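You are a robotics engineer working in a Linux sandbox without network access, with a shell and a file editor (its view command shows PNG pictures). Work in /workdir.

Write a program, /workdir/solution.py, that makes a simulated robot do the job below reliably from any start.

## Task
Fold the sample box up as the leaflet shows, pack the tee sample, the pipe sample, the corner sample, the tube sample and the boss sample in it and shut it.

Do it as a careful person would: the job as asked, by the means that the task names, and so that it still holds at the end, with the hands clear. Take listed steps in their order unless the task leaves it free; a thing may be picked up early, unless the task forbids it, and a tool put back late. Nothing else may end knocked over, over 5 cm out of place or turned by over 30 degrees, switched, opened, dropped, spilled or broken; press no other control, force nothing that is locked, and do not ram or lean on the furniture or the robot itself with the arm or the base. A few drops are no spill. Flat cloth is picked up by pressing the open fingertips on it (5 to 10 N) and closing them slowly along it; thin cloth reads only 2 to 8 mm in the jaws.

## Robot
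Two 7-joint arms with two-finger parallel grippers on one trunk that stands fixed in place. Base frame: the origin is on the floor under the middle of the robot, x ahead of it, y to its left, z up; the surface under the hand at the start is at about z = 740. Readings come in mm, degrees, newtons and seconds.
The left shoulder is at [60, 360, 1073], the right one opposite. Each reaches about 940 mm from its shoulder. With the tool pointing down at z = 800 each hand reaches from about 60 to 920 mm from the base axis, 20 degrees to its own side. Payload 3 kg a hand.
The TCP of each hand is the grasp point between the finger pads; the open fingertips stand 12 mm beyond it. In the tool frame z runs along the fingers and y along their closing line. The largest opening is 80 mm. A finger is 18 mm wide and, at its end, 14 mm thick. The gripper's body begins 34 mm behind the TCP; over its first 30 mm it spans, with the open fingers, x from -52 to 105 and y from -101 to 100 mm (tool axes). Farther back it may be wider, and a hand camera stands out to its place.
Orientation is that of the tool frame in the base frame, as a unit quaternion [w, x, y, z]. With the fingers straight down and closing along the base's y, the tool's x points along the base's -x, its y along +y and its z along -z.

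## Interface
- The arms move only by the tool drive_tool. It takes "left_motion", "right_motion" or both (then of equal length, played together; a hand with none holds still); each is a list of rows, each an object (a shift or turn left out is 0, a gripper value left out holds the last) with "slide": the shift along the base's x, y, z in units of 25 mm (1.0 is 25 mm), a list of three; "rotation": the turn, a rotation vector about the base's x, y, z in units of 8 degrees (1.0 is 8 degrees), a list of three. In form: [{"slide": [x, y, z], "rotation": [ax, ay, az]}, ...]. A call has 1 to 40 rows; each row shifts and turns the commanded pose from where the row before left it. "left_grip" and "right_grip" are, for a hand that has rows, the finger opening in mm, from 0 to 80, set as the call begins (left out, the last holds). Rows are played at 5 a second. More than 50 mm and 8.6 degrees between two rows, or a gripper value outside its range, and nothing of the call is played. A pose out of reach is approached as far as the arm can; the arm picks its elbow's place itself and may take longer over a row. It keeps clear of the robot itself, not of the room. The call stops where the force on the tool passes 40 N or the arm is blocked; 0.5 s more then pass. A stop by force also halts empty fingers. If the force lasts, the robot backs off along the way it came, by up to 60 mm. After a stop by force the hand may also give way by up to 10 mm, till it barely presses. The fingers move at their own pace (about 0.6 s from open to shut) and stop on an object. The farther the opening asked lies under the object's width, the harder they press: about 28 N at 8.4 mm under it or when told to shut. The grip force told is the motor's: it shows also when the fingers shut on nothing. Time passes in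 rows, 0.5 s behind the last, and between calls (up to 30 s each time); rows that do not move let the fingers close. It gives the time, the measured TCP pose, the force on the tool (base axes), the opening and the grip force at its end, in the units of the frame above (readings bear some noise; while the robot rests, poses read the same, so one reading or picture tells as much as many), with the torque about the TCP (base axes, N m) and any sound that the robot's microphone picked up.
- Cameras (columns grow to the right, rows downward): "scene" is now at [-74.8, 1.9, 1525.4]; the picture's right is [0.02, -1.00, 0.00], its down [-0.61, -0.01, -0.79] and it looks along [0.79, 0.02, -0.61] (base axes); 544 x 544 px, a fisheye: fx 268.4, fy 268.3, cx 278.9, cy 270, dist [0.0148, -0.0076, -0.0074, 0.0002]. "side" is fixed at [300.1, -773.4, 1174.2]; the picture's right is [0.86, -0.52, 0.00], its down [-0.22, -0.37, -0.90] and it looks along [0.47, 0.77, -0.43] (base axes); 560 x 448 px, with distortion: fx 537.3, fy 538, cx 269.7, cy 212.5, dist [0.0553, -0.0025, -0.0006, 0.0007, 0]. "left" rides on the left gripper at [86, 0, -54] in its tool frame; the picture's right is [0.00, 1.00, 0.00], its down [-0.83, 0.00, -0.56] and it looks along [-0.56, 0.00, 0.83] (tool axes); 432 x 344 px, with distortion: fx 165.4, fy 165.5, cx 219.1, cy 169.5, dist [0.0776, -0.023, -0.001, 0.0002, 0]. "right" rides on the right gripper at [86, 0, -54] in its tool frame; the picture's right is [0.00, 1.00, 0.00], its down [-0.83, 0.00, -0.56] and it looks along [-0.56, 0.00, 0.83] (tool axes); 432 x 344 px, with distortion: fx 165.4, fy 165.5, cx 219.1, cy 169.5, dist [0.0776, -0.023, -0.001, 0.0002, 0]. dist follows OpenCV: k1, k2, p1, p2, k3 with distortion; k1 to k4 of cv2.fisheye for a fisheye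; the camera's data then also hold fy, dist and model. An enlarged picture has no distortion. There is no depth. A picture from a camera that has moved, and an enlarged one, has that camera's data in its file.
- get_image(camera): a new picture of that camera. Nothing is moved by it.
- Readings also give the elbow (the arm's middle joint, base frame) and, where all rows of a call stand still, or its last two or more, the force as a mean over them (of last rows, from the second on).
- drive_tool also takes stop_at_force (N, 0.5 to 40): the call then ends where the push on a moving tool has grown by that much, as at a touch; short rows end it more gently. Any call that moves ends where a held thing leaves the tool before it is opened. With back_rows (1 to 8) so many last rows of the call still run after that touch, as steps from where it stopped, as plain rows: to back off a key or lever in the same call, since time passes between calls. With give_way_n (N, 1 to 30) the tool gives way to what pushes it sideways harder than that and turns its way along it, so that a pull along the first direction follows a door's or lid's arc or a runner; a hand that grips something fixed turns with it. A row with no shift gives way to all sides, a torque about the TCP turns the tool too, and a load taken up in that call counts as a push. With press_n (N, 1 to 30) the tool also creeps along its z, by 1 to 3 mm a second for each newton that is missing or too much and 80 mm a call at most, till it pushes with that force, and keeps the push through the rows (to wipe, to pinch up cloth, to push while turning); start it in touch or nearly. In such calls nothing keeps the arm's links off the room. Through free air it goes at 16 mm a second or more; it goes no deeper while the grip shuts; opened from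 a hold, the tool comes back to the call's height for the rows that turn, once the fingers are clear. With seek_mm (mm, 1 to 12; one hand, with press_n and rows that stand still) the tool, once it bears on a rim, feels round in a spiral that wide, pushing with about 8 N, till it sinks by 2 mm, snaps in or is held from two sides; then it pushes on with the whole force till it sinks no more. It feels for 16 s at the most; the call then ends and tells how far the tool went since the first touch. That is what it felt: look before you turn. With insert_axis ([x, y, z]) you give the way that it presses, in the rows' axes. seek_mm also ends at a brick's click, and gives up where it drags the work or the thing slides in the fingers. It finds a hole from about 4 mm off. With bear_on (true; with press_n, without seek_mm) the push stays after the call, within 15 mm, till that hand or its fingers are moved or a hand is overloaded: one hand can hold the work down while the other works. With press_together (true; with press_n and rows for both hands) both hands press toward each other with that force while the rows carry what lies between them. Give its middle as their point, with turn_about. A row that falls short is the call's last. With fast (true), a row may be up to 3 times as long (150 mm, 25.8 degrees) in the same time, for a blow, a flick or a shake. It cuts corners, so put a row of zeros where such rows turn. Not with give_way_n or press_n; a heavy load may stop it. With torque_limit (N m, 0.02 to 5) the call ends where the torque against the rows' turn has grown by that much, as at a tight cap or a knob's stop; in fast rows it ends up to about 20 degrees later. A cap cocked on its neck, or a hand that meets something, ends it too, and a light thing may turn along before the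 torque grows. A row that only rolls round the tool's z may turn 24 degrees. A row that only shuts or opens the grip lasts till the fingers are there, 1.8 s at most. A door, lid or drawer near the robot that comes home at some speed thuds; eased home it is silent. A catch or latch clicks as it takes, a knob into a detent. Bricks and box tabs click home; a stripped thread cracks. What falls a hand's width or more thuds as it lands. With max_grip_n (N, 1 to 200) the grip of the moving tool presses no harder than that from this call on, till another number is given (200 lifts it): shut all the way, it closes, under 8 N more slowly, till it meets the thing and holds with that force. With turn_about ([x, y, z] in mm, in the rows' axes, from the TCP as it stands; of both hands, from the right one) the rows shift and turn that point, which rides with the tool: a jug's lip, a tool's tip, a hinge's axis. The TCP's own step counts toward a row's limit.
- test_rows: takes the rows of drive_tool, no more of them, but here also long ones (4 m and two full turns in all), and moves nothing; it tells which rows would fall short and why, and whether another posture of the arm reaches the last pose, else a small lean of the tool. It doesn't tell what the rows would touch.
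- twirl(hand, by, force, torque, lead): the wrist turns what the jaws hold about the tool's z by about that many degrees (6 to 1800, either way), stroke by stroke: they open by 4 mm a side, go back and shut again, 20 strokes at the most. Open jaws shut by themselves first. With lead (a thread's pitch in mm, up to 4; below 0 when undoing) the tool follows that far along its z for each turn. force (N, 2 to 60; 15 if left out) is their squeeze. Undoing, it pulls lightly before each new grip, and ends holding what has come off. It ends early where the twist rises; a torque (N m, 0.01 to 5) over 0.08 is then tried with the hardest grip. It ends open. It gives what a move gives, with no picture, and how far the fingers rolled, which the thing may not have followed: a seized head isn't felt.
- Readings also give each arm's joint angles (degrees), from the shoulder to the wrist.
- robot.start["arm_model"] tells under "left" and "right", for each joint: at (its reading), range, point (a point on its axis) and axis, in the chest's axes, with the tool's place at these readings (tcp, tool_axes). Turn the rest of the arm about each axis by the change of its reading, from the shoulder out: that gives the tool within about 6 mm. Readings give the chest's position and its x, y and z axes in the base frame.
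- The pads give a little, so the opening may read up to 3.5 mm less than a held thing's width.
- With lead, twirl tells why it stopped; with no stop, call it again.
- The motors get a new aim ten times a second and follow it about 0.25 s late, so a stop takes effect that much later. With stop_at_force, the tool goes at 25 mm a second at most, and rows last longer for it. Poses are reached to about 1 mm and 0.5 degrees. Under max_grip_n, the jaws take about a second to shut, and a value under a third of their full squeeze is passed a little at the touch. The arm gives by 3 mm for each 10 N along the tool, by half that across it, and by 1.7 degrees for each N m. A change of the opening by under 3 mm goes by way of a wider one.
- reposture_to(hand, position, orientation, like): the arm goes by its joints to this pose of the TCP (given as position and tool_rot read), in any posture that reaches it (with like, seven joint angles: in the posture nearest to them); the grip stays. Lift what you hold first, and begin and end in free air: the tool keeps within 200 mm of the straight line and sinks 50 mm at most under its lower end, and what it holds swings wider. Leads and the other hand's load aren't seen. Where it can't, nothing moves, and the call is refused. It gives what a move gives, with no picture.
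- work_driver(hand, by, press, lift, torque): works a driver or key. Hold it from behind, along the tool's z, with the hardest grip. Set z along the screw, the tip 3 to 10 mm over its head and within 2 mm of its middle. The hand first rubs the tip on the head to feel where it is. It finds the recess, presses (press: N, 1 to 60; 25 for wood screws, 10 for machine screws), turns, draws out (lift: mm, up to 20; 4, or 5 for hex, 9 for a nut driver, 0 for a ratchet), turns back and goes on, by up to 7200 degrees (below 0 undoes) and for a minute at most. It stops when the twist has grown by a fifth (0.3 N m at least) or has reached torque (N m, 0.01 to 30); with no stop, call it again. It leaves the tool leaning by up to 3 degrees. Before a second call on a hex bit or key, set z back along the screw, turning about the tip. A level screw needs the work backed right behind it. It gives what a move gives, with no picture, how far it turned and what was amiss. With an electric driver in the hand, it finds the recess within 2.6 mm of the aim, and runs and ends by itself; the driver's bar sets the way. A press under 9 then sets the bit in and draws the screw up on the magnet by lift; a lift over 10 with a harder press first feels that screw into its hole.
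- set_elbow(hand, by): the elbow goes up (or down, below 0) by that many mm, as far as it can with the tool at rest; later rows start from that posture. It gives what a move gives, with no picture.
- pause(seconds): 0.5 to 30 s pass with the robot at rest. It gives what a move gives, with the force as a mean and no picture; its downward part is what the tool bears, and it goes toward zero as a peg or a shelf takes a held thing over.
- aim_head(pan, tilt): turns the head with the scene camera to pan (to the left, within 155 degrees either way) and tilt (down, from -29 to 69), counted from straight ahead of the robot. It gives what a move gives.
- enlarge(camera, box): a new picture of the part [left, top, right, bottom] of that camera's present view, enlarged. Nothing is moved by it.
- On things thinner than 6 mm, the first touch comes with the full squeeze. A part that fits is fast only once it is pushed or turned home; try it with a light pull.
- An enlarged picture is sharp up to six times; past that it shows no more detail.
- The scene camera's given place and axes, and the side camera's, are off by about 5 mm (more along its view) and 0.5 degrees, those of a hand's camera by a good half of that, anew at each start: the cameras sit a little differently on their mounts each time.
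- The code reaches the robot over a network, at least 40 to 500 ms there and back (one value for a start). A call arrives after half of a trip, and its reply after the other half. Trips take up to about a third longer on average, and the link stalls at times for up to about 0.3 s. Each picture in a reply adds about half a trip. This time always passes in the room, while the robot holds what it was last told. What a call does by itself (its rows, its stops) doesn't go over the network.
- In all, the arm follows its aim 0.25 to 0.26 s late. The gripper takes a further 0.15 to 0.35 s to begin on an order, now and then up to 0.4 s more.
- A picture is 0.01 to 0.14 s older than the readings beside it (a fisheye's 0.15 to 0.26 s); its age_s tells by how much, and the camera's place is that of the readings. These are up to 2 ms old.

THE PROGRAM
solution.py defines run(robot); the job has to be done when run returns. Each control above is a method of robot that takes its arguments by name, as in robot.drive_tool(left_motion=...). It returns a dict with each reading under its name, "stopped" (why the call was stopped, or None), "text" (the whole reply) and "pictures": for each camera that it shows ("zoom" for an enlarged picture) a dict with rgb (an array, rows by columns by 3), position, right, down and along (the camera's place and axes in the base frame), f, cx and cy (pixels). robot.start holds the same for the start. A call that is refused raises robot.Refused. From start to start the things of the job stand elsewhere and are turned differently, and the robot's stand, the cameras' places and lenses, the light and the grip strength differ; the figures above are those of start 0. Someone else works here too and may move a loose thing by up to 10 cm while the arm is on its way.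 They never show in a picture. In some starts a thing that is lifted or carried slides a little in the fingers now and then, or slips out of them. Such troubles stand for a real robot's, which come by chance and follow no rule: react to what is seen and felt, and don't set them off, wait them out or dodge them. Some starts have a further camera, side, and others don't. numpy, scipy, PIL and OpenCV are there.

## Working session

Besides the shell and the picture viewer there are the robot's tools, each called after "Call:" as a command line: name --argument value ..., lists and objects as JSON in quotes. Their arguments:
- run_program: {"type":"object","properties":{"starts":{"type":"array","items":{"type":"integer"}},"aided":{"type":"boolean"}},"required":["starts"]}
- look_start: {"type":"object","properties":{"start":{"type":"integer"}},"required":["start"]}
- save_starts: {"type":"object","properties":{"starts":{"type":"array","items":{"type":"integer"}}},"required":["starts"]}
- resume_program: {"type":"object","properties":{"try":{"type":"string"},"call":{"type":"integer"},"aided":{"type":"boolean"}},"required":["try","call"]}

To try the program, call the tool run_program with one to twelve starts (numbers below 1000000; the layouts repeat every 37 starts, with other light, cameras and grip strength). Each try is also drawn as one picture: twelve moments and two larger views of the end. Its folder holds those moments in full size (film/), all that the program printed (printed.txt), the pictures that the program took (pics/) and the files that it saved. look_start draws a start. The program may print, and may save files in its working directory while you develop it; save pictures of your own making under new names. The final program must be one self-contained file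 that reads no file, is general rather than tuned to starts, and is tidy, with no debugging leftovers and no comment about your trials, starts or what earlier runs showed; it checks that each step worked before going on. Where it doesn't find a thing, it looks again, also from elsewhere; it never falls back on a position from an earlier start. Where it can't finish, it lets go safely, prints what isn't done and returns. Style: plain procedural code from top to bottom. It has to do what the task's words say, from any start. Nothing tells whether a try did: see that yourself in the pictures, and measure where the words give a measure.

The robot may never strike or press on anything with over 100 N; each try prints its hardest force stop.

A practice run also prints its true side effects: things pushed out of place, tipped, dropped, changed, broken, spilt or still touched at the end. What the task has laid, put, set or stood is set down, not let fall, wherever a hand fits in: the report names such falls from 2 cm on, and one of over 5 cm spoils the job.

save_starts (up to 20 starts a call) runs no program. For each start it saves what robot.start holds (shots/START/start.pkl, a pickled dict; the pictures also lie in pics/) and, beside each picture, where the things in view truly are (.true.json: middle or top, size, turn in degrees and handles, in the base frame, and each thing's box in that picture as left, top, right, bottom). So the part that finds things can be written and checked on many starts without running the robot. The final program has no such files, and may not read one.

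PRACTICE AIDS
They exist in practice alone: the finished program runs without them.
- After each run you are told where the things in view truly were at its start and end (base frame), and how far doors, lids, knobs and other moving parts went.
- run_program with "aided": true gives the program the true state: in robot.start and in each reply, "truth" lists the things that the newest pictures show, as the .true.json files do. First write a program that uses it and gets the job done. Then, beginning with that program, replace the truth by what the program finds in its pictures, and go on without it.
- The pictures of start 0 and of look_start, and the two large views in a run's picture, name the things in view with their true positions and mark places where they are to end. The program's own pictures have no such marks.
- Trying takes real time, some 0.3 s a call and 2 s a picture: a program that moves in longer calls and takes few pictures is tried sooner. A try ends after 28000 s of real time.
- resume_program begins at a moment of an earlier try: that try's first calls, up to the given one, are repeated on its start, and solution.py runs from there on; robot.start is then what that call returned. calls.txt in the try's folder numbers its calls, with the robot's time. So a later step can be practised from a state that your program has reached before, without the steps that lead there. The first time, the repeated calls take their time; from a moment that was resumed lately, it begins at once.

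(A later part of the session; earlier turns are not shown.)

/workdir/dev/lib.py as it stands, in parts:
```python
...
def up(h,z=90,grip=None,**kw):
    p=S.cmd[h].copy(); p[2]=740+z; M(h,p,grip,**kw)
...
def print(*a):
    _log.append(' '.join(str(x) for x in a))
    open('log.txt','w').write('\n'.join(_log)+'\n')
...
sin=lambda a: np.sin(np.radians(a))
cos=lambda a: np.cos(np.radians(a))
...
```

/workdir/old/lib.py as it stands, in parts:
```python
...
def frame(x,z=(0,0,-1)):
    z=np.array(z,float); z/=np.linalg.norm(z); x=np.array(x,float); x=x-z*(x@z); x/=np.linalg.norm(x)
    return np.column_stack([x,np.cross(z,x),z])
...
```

View /workdir/pics/s.png

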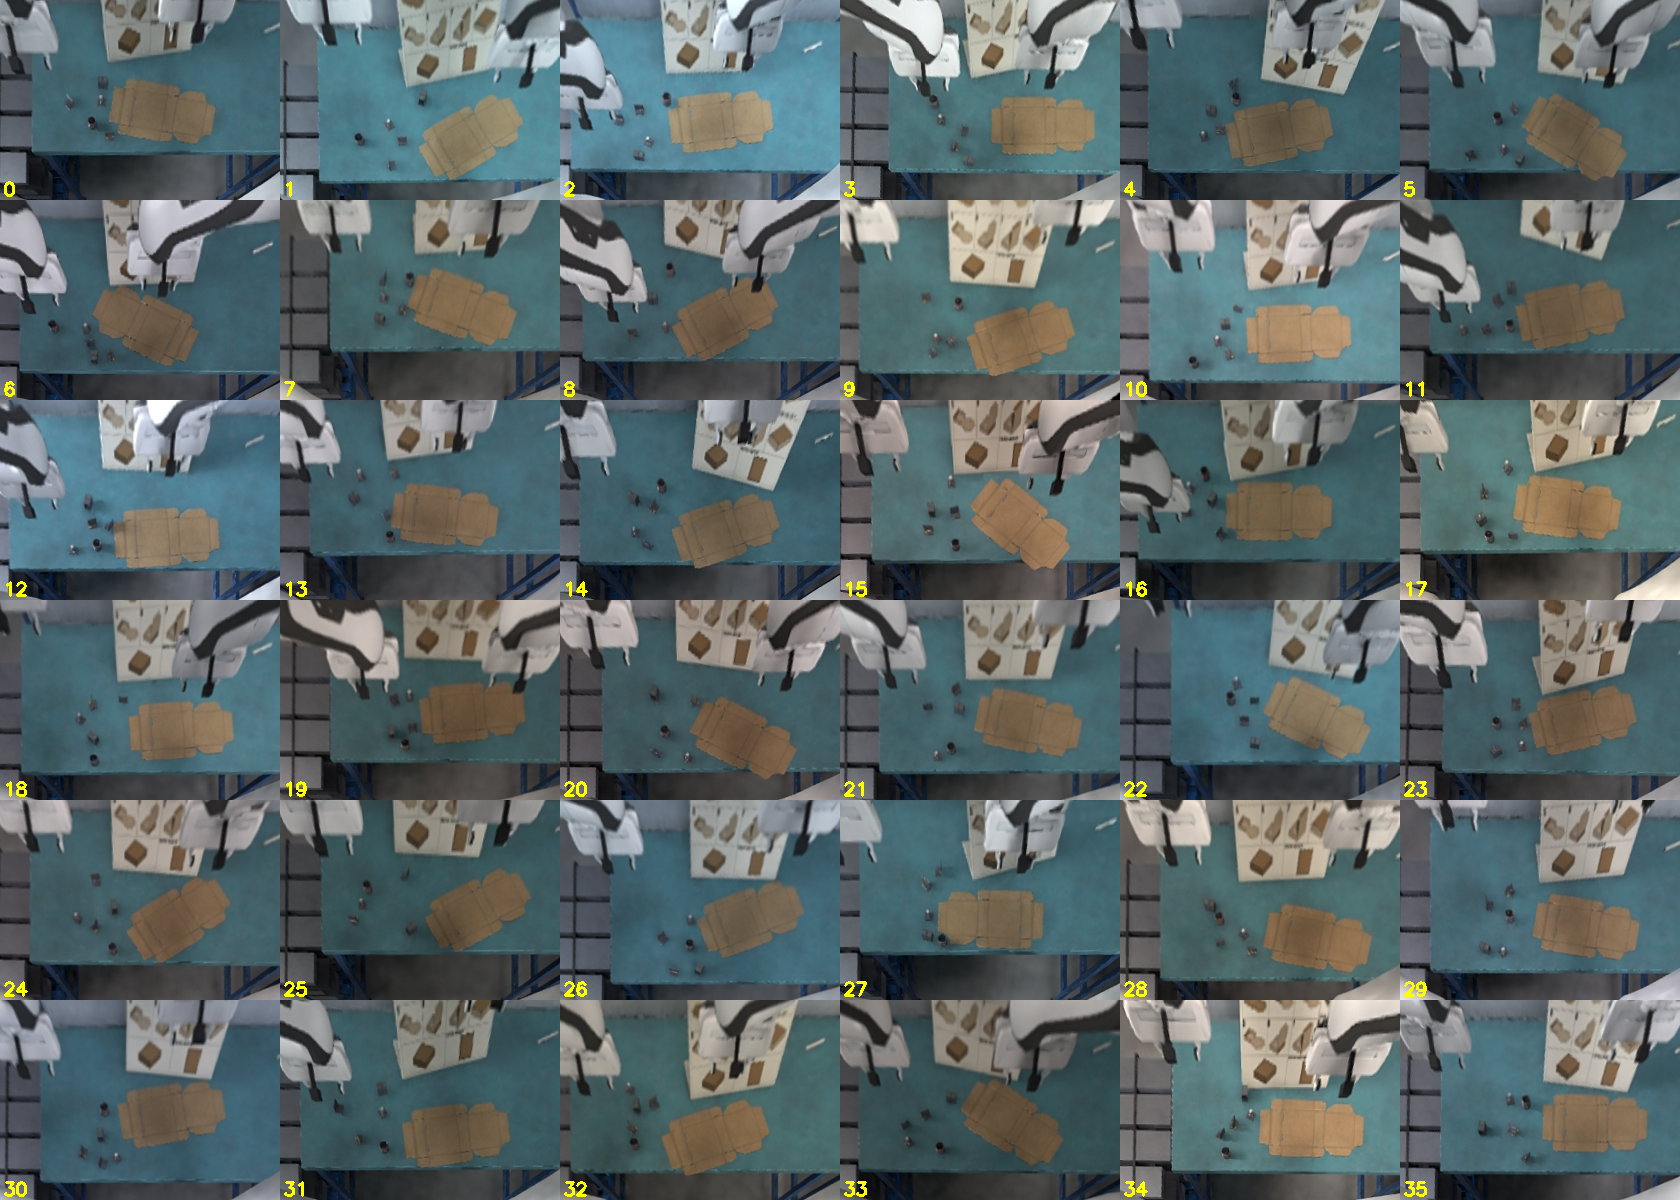

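```bash
cd /workdir && python3 - <<'E'
import pickle,numpy as np,cv2,json,glob
L=pickle.load(open('layouts.pkl','rb'))
H=[(67,191.5),(86,188.5),(93,138.5),(131,138.5),(141,117),(143,78),(143,-78),(141,-117),(131,-137),(92,-139),(130,-186),(130,-263),(87,-278),(82,-286),(70,-328.5)]
OUT=np.array(H+[(-a,b) for a,b in H[::-1]],np.float32)
N=['tee','pipe','corner','tube','boss']
for s,l in L.items():
    a=np.radians(l['yaw']-180); R=np.array([[np.cos(a),-np.sin(a)],[np.sin(a),np.cos(a)]])
    q=(l['samples']-l['box'])@R
    g=[-cv2.pointPolygonTest(OUT,(float(a),float(b)),True) for a,b in q]
    sm=l['samples']; dl=np.hypot(*(sm-[60,360]).T); dr=np.hypot(*(sm-[60,-360]).T)
    D=np.hypot(*(sm[:,None]-sm[None]).T)+np.eye(5)*999
    print(s,'e',int(l['edge']),l['box'],int((l['yaw'])%360-180),'gap',int(min(g)),N[np.argmin(g)],'ss',int(D.min()),'ymin',sm[:,1].min(),'far',[(N[i],*sm[i].astype(int).tolist(),int(dl[i]),int(dr[i])) for i in range(5) if dl[i]>770])
E
```

```text
0 e 490 [706.0, -92.0] -10 gap 45 tee ss 82 ymin 105.0 far [('tube', 830, 137, 801, 916)]
1 e 352 [530.0, -255.0] 30 gap 86 tee ss 101 ymin -72.0 far [('tube', 744, -72, 808, 742)]
2 e 400 [638.0, -89.0] 7 gap 36 pipe ss 88 ymin 113.0 far []
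3 e 400 [625.0, -304.0] 1 gap 131 corner ss 84 ymin 1.0 far []
4 e 400 [579.0, -86.0] 12 gap 26 tee ss 87 ymin 60.0 far [('corner', 826, 79, 815, 882)]
5 e 400 [588.0, -163.0] -31 gap 73 corner ss 90 ymin 49.0 far []
6 e 397 [601.0, -142.0] 155 gap 61 boss ss 66 ymin 93.0 far []
7 e 508 [716.0, -190.0] -20 gap 24 pipe ss 87 ymin 3.0 far [('pipe', 817, 3, 836, 839), ('corner', 828, 136, 800, 914)]
8 e 460 [617.0, -108.0] 28 gap 31 boss ss 110 ymin 105.0 far [('pipe', 870, 105, 849, 933)]
9 e 397 [546.0, -191.0] 18 gap 76 tube ss 74 ymin 54.0 far []
10 e 352 [580.0, -180.0] 2 gap 59 corner ss 85 ymin 52.0 far []
11 e 499 [663.0, -128.0] 11 gap 43 pipe ss 89 ymin 94.0 far [('tube', 789, 94, 776, 858)]
12 e 412 [548.0, -118.0] 3 gap 25 corner ss 80 ymin 102.0 far []
13 e 493 [682.0, -104.0] -7 gap 26 corner ss 115 ymin 72.0 far [('tee', 880, 72, 869, 926), ('boss', 873, 242, 821, 1011)]
14 e 442 [587.0, -118.0] 18 gap 133 tee ss 89 ymin 135.0 far [('pipe', 811, 135, 783, 899)]
15 e 454 [663.0, -192.0] -39 gap 83 corner ss 91 ymin 77.0 far [('boss', 826, 100, 808, 893)]
16 e 454 [683.0, -81.0] -1 gap 44 corner ss 94 ymin 132.0 far [('pipe', 850, 211, 803, 974)]
17 e 502 [707.0, -117.0] -8 gap 53 corner ss 94 ymin 82.0 far [('boss', 895, 109, 871, 957)]
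18 e 394 [605.0, -190.0] 4 gap 82 corner ss 97 ymin 31.0 far [('corner', 764, 31, 777, 805)]
19 e 454 [682.0, -243.0] 6 gap 45 tee ss 79 ymin -13.0 far [('boss', 760, 2, 786, 788)]
20 e 406 [580.0, -202.0] -27 gap 43 tee ss 104 ymin -18.0 far [('tee', 737, -18, 775, 758)]
21 e 400 [646.0, -227.0] -12 gap 86 tube ss 77 ymin 47.0 far [('tee', 794, 65, 791, 848)]
22 e 442 [687.0, -266.0] -25 gap 60 corner ss 87 ymin -20.0 far [('corner', 749, -17, 785, 769), ('boss', 828, 70, 820, 880)]
23 e 397 [644.0, -185.0] 14 gap 36 tee ss 94 ymin 46.0 far []
24 e 442 [630.0, -190.0] 33 gap 91 tube ss 96 ymin 77.0 far [('corner', 841, 168, 804, 942)]
25 e 493 [675.0, -276.0] 28 gap 86 tube ss 79 ymin -2.0 far [('corner', 872, 30, 876, 900)]
26 e 343 [644.0, -242.0] 21 gap 31 boss ss 125 ymin -49.0 far []
27 e 493 [655.0, -172.0] 178 gap 35 pipe ss 76 ymin 134.0 far [('tee', 825, 211, 779, 954), ('corner', 893, 155, 857, 979)]
28 e 364 [553.0, -264.0] -11 gap 60 tee ss 78 ymin -8.0 far []
29 e 400 [620.0, -215.0] -9 gap 122 pipe ss 91 ymin 98.0 far []
30 e 352 [667.0, -138.0] 9 gap 65 pipe ss 71 ymin 66.0 far []
31 e 415 [551.0, -154.0] 7 gap 99 pipe ss 106 ymin 131.0 far []
32 e 403 [544.0, -64.0] 18 gap 111 corner ss 86 ymin 174.0 far []
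33 e 403 [671.0, -164.0] -32 gap 57 tube ss 88 ymin 85.0 far []
34 e 397 [615.0, -236.0] -2 gap 46 boss ss 83 ymin 0.0 far [('tube', 774, 32, 785, 814)]
35 e 394 [640.0, -252.0] -1 gap 84 pipe ss 83 ymin 21.0 far []
36 e 493 [698.0, -105.0] -6 gap 27 tee ss 69 ymin 118.0 far []
```

```bash
cd /workdir
python3 - <<'E'
import pickle,numpy as np
b=pickle.load(open('runs/005_start12/blank.pkl','rb'))
for k,v in b.items():
    print(k,type(v), {a:(c.shape if hasattr(c,'shape') and c.size>5 else np.round(c,2).tolist() if not isinstance(c,str) else c) for a,c in v.items()} if isinstance(v,dict) and 'rgb' in v else str(v)[:200])
E
ls runs/00[1-9]*/pics | head -60; grep -h "^Start\|heard" -r runs/036_start10/log.txt | head
```

```text
-90 <class 'dict'> {'position': [540.6, -26.2, 969.3], 'right': [-0.05, 1.0, 0.0], 'down': [1.0, 0.05, 0.0], 'along': [0.0, 0.0, -1.0], 'f': 165.4, 'cx': 219.1, 'cy': 169.5, 'fy': 165.5, 'dist': [0.08, -0.02, -0.0, 0.0, 0.0], 'model': 'radial', 'age_s': 0.08, 'rgb': (344, 432, 3)}
(-90, 0) <class 'dict'> {'position': [540.6, -26.2, 969.4], 'right': [-0.05, 1.0, 0.0], 'down': [1.0, 0.05, 0.0], 'along': [0.0, 0.0, -1.0], 'f': 317.6, 'cx': 221.4, 'cy': 290.5, 'age_s': 0.07, 'rgb': (343, 432, 3)}
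(-90, 1) <class 'dict'> {'position': [540.6, -26.2, 969.4], 'right': [-0.05, 1.0, 0.0], 'down': [1.0, 0.05, 0.0], 'along': [0.0, 0.0, -1.0], 'f': 317.7, 'cx': 221.5, 'cy': 59.5, 'age_s': 0.07, 'rgb': (343, 432, 3)}
60 <class 'dict'> {'position': [548.4, -177.1, 970.2], 'right': [-0.05, 1.0, -0.0], 'down': [1.0, 0.05, 0.0], 'along': [0.0, 0.0, -1.0], 'f': 165.4, 'cx': 219.1, 'cy': 169.5, 'fy': 165.5, 'dist': [0.08, -0.02, -0.0, 0.0, 0.0], 'model': 'radial', 'age_s': 0.06, 'rgb': (344, 432, 3)}
(60, 0) <class 'dict'> {'position': [548.4, -177.1, 970.2], 'right': [-0.05, 1.0, 0.0], 'down': [1.0, 0.05, 0.0], 'along': [0.0, 0.0, -1.0], 'f': 317.6, 'cx': 221.4, 'cy': 290.5, 'age_s': 0.07, 'rgb': (343, 432, 3)}
(60, 1) <class 'dict'> {'position': [548.4, -177.1, 970.3], 'right': [-0.05, 1.0, 0.0], 'down': [1.0, 0.05, 0.0], 'along': [0.0, 0.0, -1.0], 'f': 317.7, 'cx': 221.5, 'cy': 59.5, 'age_s': 0.08, 'rgb': (343, 432, 3)}
220 <class 'dict'> {'position': [557.8, -337.9, 970.3], 'right': [-0.05, 1.0, -0.0], 'down': [1.0, 0.05, 0.0], 'along': [0.0, -0.0, -1.0], 'f': 165.4, 'cx': 219.1, 'cy': 169.5, 'fy': 165.5, 'dist': [0.08, -0.02, -0.0, 0.0, 0.0], 'model': 'radial', 'age_s': 0.07, 'rgb': (344, 432, 3)}
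(220, 0) <class 'dict'> {'position': [557.8, -337.8, 970.3], 'right': [-0.05, 1.0, -0.0], 'down': [1.0, 0.05, 0.0], 'along': [0.0, 0.0, -1.0], 'f': 317.6, 'cx': 221.4, 'cy': 290.5, 'age_s': 0.08, 'rgb': (343, 432, 3)}
(220, 1) <class 'dict'> {'position': [557.8, -337.8, 970.3], 'right': [-0.05, 1.0, -0.0], 'down': [1.0, 0.05, 0.0], 'along': [0.0, 0.0, -1.0], 'f': 317.7, 'cx': 221.5, 'cy': 59.5, 'age_s': 0.06, 'rgb': (343, 432, 3)}
runs/003_start0/pics:
000_left.json
000_left.png
000_right.json
000_right.png
000_scene.json
000_scene.png
000_side.json
000_side.png
001_zoom.json
001_zoom.png
002_zoom.json
002_zoom.png
003_zoom.json
003_zoom.png
004_zoom.json
004_zoom.png
005_zoom.json
005_zoom.png
006_zoom.json
006_zoom.png

runs/004_start0/pics:
000_left.json
000_left.png
000_right.json
000_right.png
000_scene.json
000_scene.png
000_side.json
000_side.png
001_zoom.json
001_zoom.png
002_zoom.json
002_zoom.png
003_zoom.json
003_zoom.png
004_zoom.json
004_zoom.png
005_zoom.json
005_zoom.png
006_zoom.json
006_zoom.png
007_zoom.json
007_zoom.png
008_zoom.json
008_zoom.png
009_zoom.json
009_zoom.png
010_zoom.json
010_zoom.png

runs/005_start12/pics:
000_left.json
000_left.png
000_right.json
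000_right.png
000_scene.json
000_scene.png
000_side.json
  text: heard: click, click
```

```bash
mkdir -p /workdir/src && cd /workdir && cat > src/10_model.py <<'E'
"""Fold the sample box up, pack the five samples in it and shut it.

Box frame: origin on the bench under the middle of the box's base, y toward the front wall, z up.
The box is worked with its y along the robot's y, so that its -x side is the near one.
A hand pose is [x, y, z of the fingertips, heading of the tool's x, lean toward x, lean toward y].
"""
from types import SimpleNamespace

import cv2
import numpy as np
from scipy.ndimage import gaussian_filter1d, map_coordinates
from scipy.spatial.transform import Rotation

BENCH = 740.0
CARD = 3.0
SHOULDER = {'left': np.array([60.0, 360.0]), 'right': np.array([60.0, -360.0])}
S = SimpleNamespace()  # what is known of the robot and the scene


class Trouble(Exception):
    """A step did not go as planned."""


def sin(a):
    return np.sin(np.radians(a))


def cos(a):
    return np.cos(np.radians(a))


def turn(v, a):
    return np.array([cos(a) * v[0] - sin(a) * v[1], sin(a) * v[0] + cos(a) * v[1]])


def wrap(a, middle=0.0, period=360.0):
    return middle + (a - middle + period / 2) % period - period / 2


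# ---------------------------------------------------------------- the blank

def both_halves(half):
    return half + [(-x, y) for x, y in half[::-1]]


# name: (the panel it hangs on, a point of its crease, the way it points when flat, its outline)
PANELS = {
    'base': (None, (0, 0), (0, 1), both_halves([(91.5, 81.5), (91.5, -81.5)])),
    'front': ('base', (0, 81.5), (0, 1), both_halves([(93, 81.5), (93, 132.6)])),
    'rim': ('front', (0, 132.6), (0, 1), both_halves([(93, 132.6), (93, 139.3)])),
    'inner': ('rim', (0, 139.3), (0, 1), both_halves([(89, 139.3), (86, 188.5), (67, 188.5), (66, 191.5),
                                                      (35, 191.5), (34, 188.5)])),
    'back': ('base', (0, -81.5), (0, -1), both_halves([(91.5, -81.5), (91.5, -132.6)])),
    'lid': ('back', (0, -132.6), (0, -1), both_halves([(86.8, -132.6), (86.8, -285.6)])),
    'flap': ('lid', (0, -285.6), (0, -1), both_halves([(82, -285.6), (70, -328.5)])),
}
for sign, name in ((-1, 'near'), (1, 'far')):
    for part, parent, crease, way, outline in (
            ('side', 'base', (91.5, 0), (1, 0), [(91.5, -78.2), (143, -78.2), (143, 78.2), (91.5, 78.2)]),
            ('front ear', name + ' side', (0, 78.2), (0, 1),
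             [(94.5, 78.2), (141, 78.2), (141, 117), (131, 138.5), (94.5, 138.5)]),
            ('back ear', name + ' side', (0, -78.2), (0, -1),
             [(94.5, -78.2), (141, -78.2), (141, -117), (131, -137), (94.5, -137)]),
            ('wing', 'lid', (86.8, 0), (1, 0), [(86.8, -139), (110, -155), (130, -186), (130, -263), (86.8, -278)])):
        PANELS[f'{name} {part}'] = (parent, (sign * crease[0], crease[1]), (sign * way[0], way[1]),
                                    [(sign * x, y) for x, y in outline])


def edge_points(outline):
    corners = np.array(outline, float)
    runs = [np.linspace(a, b, int(np.linalg.norm(b - a) / 4) + 1, endpoint=False)
            for a, b in zip(corners, np.roll(corners, -1, axis=0))]
    ring = np.concatenate(runs)
    return np.array([np.column_stack([ring, np.full(len(ring), z)]) for z in (0, CARD)])


RINGS = {name: edge_points(panel[3]) for name, panel in PANELS.items()}


def shape(pose, folds):
    """For each panel, points round both of its faces, in the base frame."""
    frames = {None: (Rotation.from_euler('z', pose[2], degrees=True).as_matrix(), np.array([*pose[:2], BENCH]))}
    for name, (parent, crease, way, _) in PANELS.items():
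        axes, origin = frames[parent]
        pivot = np.array([*crease, CARD / 2])
        fold = Rotation.from_rotvec(np.array([way[1], -way[0], 0]) * folds.get(name, 0), degrees=True).as_matrix()
        frames[name] = axes @ fold, origin + axes @ (pivot - fold @ pivot)
    return [RINGS[name] @ frames[name][0].T + frames[name][1] for name in PANELS]

E
cat > src/20_vision.py <<'E'

# ---------------------------------------------------------------- seeing the box

def project(pic, points):
    """Where base-frame points lie in a picture."""
    d = np.asarray(points, float) - pic['position']
    x, y, z = d @ pic['right'], d @ pic['down'], d @ pic['along']
    k = pic.get('dist', np.zeros(5))
    if pic.get('model') == 'fisheye':
        r = np.maximum(np.hypot(x, y), 1e-9)
        t = np.arctan2(r, z)
        gain = t * np.polyval([*k[3::-1], 1], t * t) / r
        u, v = x * gain, y * gain
    else:
        x, y = x / np.maximum(z, 5), y / np.maximum(z, 5)
        r2 = np.minimum(x * x + y * y, 3)
        gain = np.polyval([k[4], k[1], k[0], 1], r2)
        u = x * gain + 2 * k[2] * x * y + k[3] * (r2 + 2 * x * x)
        v = y * gain + 2 * k[3] * x * y + k[2] * (r2 + 2 * y * y)
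    return np.stack([pic['f'] * u + pic['cx'], pic.get('fy', pic['f']) * v + pic['cy']], axis=-1)


def remounted(pic, error):
    """The picture with its camera shifted (mm) and turned (degrees) in the camera's own axes."""
    axes = np.column_stack([pic['right'], pic['down'], pic['along']])
    turned = axes @ Rotation.from_rotvec(error[3:], degrees=True).as_matrix()
    return dict(pic, position=pic['position'] + axes @ error[:3],
                right=turned[:, 0], down=turned[:, 1], along=turned[:, 2])


def sample_at(image, uv):
    return map_coordinates(image, [uv[..., 1], uv[..., 0]], order=1, cval=0)


def with_colours(pic):
    """Adds 'warm' (red less blue), and 'card' and 'bench' as 0 or 1, to a picture."""
    r, g, b = cv2.GaussianBlur(pic['rgb'].astype(np.float32), (0, 0), 0.7).transpose(2, 0, 1)
    total = r + g + b + 10
    warmth, green = (r - b) / total, (g - r) / total
    bench = (green > 0.06) & ((b - g) / total < 0.09)
    brown = (warmth > 0.11) & (total > 120)
    limit = 0.11
    if bench.any() and brown.any():
        limit = 0.75 * np.median(warmth[brown]) + 0.25 * np.median(warmth[bench])
    return dict(pic, warm=r - b, card=(warmth > limit).astype(np.float32), bench=bench.astype(np.float32))


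def fill(size, rings):
    """The outline of plates, each given as the picture points round its two faces."""
    mask = np.zeros(size, np.uint8)
    for ring in rings:
        cv2.fillConvexPoly(mask, cv2.convexHull(np.round(ring.reshape(-1, 2) * 8).astype(np.int32)), 1, shift=3)
    return mask.astype(np.float32)


def silhouette(pic, pose, folds):
    return fill(pic['card'].shape, [project(pic, ring) for ring in shape(pose, folds)])


def find_edges(pic, pose, folds, span):
    """For the model's points on its silhouette: their numbers, normals and where the card ends near them."""
    rings = [project(pic, ring) for ring in shape(pose, folds)]
    mask = fill(pic['card'].shape, rings)
    uv = np.concatenate([ring.reshape(-1, 2) for ring in rings])
    along = np.concatenate([(np.roll(ring, -1, 1) - np.roll(ring, 1, 1)).reshape(-1, 2) for ring in rings])
    normal = along[:, ::-1] * [1, -1] / np.maximum(np.linalg.norm(along, axis=1), 1e-6)[:, None]
    normal *= np.sign(sample_at(mask, uv - 3 * normal) - sample_at(mask, uv + 3 * normal))[:, None]
    in_view = np.all((uv > 6) & (uv < np.array(mask.shape[::-1]) - 7), axis=1)
    outer = (sample_at(mask, uv + 1.6 * normal) < 0.3) & (sample_at(mask, uv + 4 * normal) < 0.1)
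    which = np.flatnonzero(in_view & outer & (sample_at(mask, uv - 2.5 * normal) > 0.9))
    uv, normal = uv[which], normal[which]
    steps = np.arange(-span - 2, span + 2.1, 0.25)
    line = uv[:, None] + steps[:, None] * normal[:, None]
    drop = -gaussian_filter1d(sample_at(pic['warm'], line), 2, order=1, axis=1)[:, 8:-8]
    card = sample_at(pic['card'], line)
    drop *= (card[:, :-16] > 0.5) & (card[:, 16:] < 0.5)
    best = steps[8:-8][drop.argmax(axis=1)]
    seen = drop.max(axis=1) > 1.5
    return which[seen], normal[seen], (uv + best[:, None] * normal)[seen], len(which)


def fit(pics, pose, folds, loose=(), calibrate=False):
    """Fits the box's pose, the loose folds and, if asked, the camera's mount to the card's edges.

    Gives the pose, the folds, the mount's error and the share of the silhouette that agrees.
    """
    def unpack(p):
        return p[:3], {**folds, **dict(zip(loose, p[9:]))}, p[3:9]

    def offsets(p, edges):
        pose, folds, error = unpack(p)
        points = np.concatenate([ring.reshape(-1, 3) for ring in shape(pose, folds)])
        return np.concatenate([((project(remounted(pic, error), points[which]) - at) * normal).sum(axis=1)
                               for pic, (which, normal, at, _) in zip(pics, edges)])

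    start = np.array([*pose, *np.zeros(6), *[folds.get(name, 0) for name in loose]], float)
    doubt = np.array([30, 30, 10, *[3 * calibrate + 1e-4] * 3, *[0.3 * calibrate + 1e-4] * 3, *[3] * len(loose)])
    p = start.copy()
    for span in (14, 10, 7, 4, 3, 2, 2):
        pose, now, error = unpack(p)
        edges = [find_edges(remounted(pic, error), pose, now, span) for pic in pics]
        miss = offsets(p, edges)
        slope = np.column_stack([(offsets(p + step, edges) - miss) / 0.01 for step in np.eye(len(p)) * 0.01])
        change = np.zeros(len(p))
        for _ in range(5):
            weight = 0.5 / (1 + ((miss + slope @ change) / (span / 3)) ** 2) ** 2
            change = -np.linalg.solve(slope.T * weight @ slope + np.diag(doubt ** -2),
                                      slope.T @ (weight * miss) + (p - start) / doubt ** 2)
        p += change
    return *unpack(p), np.sum(np.abs(offsets(p, edges)) < 1.2) / max(1, sum(edge[3] for edge in edges))

E
cat > t5.py <<'E'
exec(open('src/10_model.py').read()+open('src/20_vision.py').read())
import pickle,time
from PIL import Image
np.set_printoptions(precision=2,suppress=True)
b=pickle.load(open('runs/005_start12/blank.pkl','rb'))
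pics=[with_colours(b[k]) for k in b if not isinstance(k,tuple)]
t=time.time(); pose,f,e,q=fit(pics,[548,-118,3],{},calibrate=True); print(pose,e,q,time.time()-t)
zs=[remounted(with_colours(b[k]),e) for k in b if isinstance(k,tuple)]
k=4
xs=np.arange(0,150,1/k); ys=np.arange(200,-335,-1/k)
Y,X=np.meshgrid(ys,xs)
out=[]
for sg in (1,-1):
    P=np.stack([*(turn((sg*X,Y),pose[2])+pose[:2,None,None]),np.full_like(X,743)],-1)
    acc=np.zeros(X.shape+(3,)); best=np.full(X.shape,1e9)
    for z in zs:
        uv=project(z,P).astype(np.float32); ok=(uv[...,0]>1)&(uv[...,0]<430)&(uv[...,1]>1)&(uv[...,1]<341)
        d=np.linalg.norm(P-z['position'],axis=-1)+1e6*~ok
        im=cv2.remap(z['rgb'],uv[...,0],uv[...,1],cv2.INTER_CUBIC); m=d<best; acc[m]=im[m]; best[m]=d[m]
    acc=acc.astype(np.uint8)
    for n,p in PANELS.items():
        q=np.array([((200-y)*k,x*k) for x,y in p[3]]); cv2.polylines(acc,[np.round(q*8).astype(np.int32)],True,(255,255,0),1,cv2.LINE_AA,3)
    out.append(acc)
Image.fromarray(np.vstack(out)).save('pics/s.png')
E
python3 t5.py
```

```text
[ 547.57 -116.49    3.41] [-0.    0.12 -0.07 -0.26 -0.04  0.1 ] 0.768450184501845 0.28455138206481934
```

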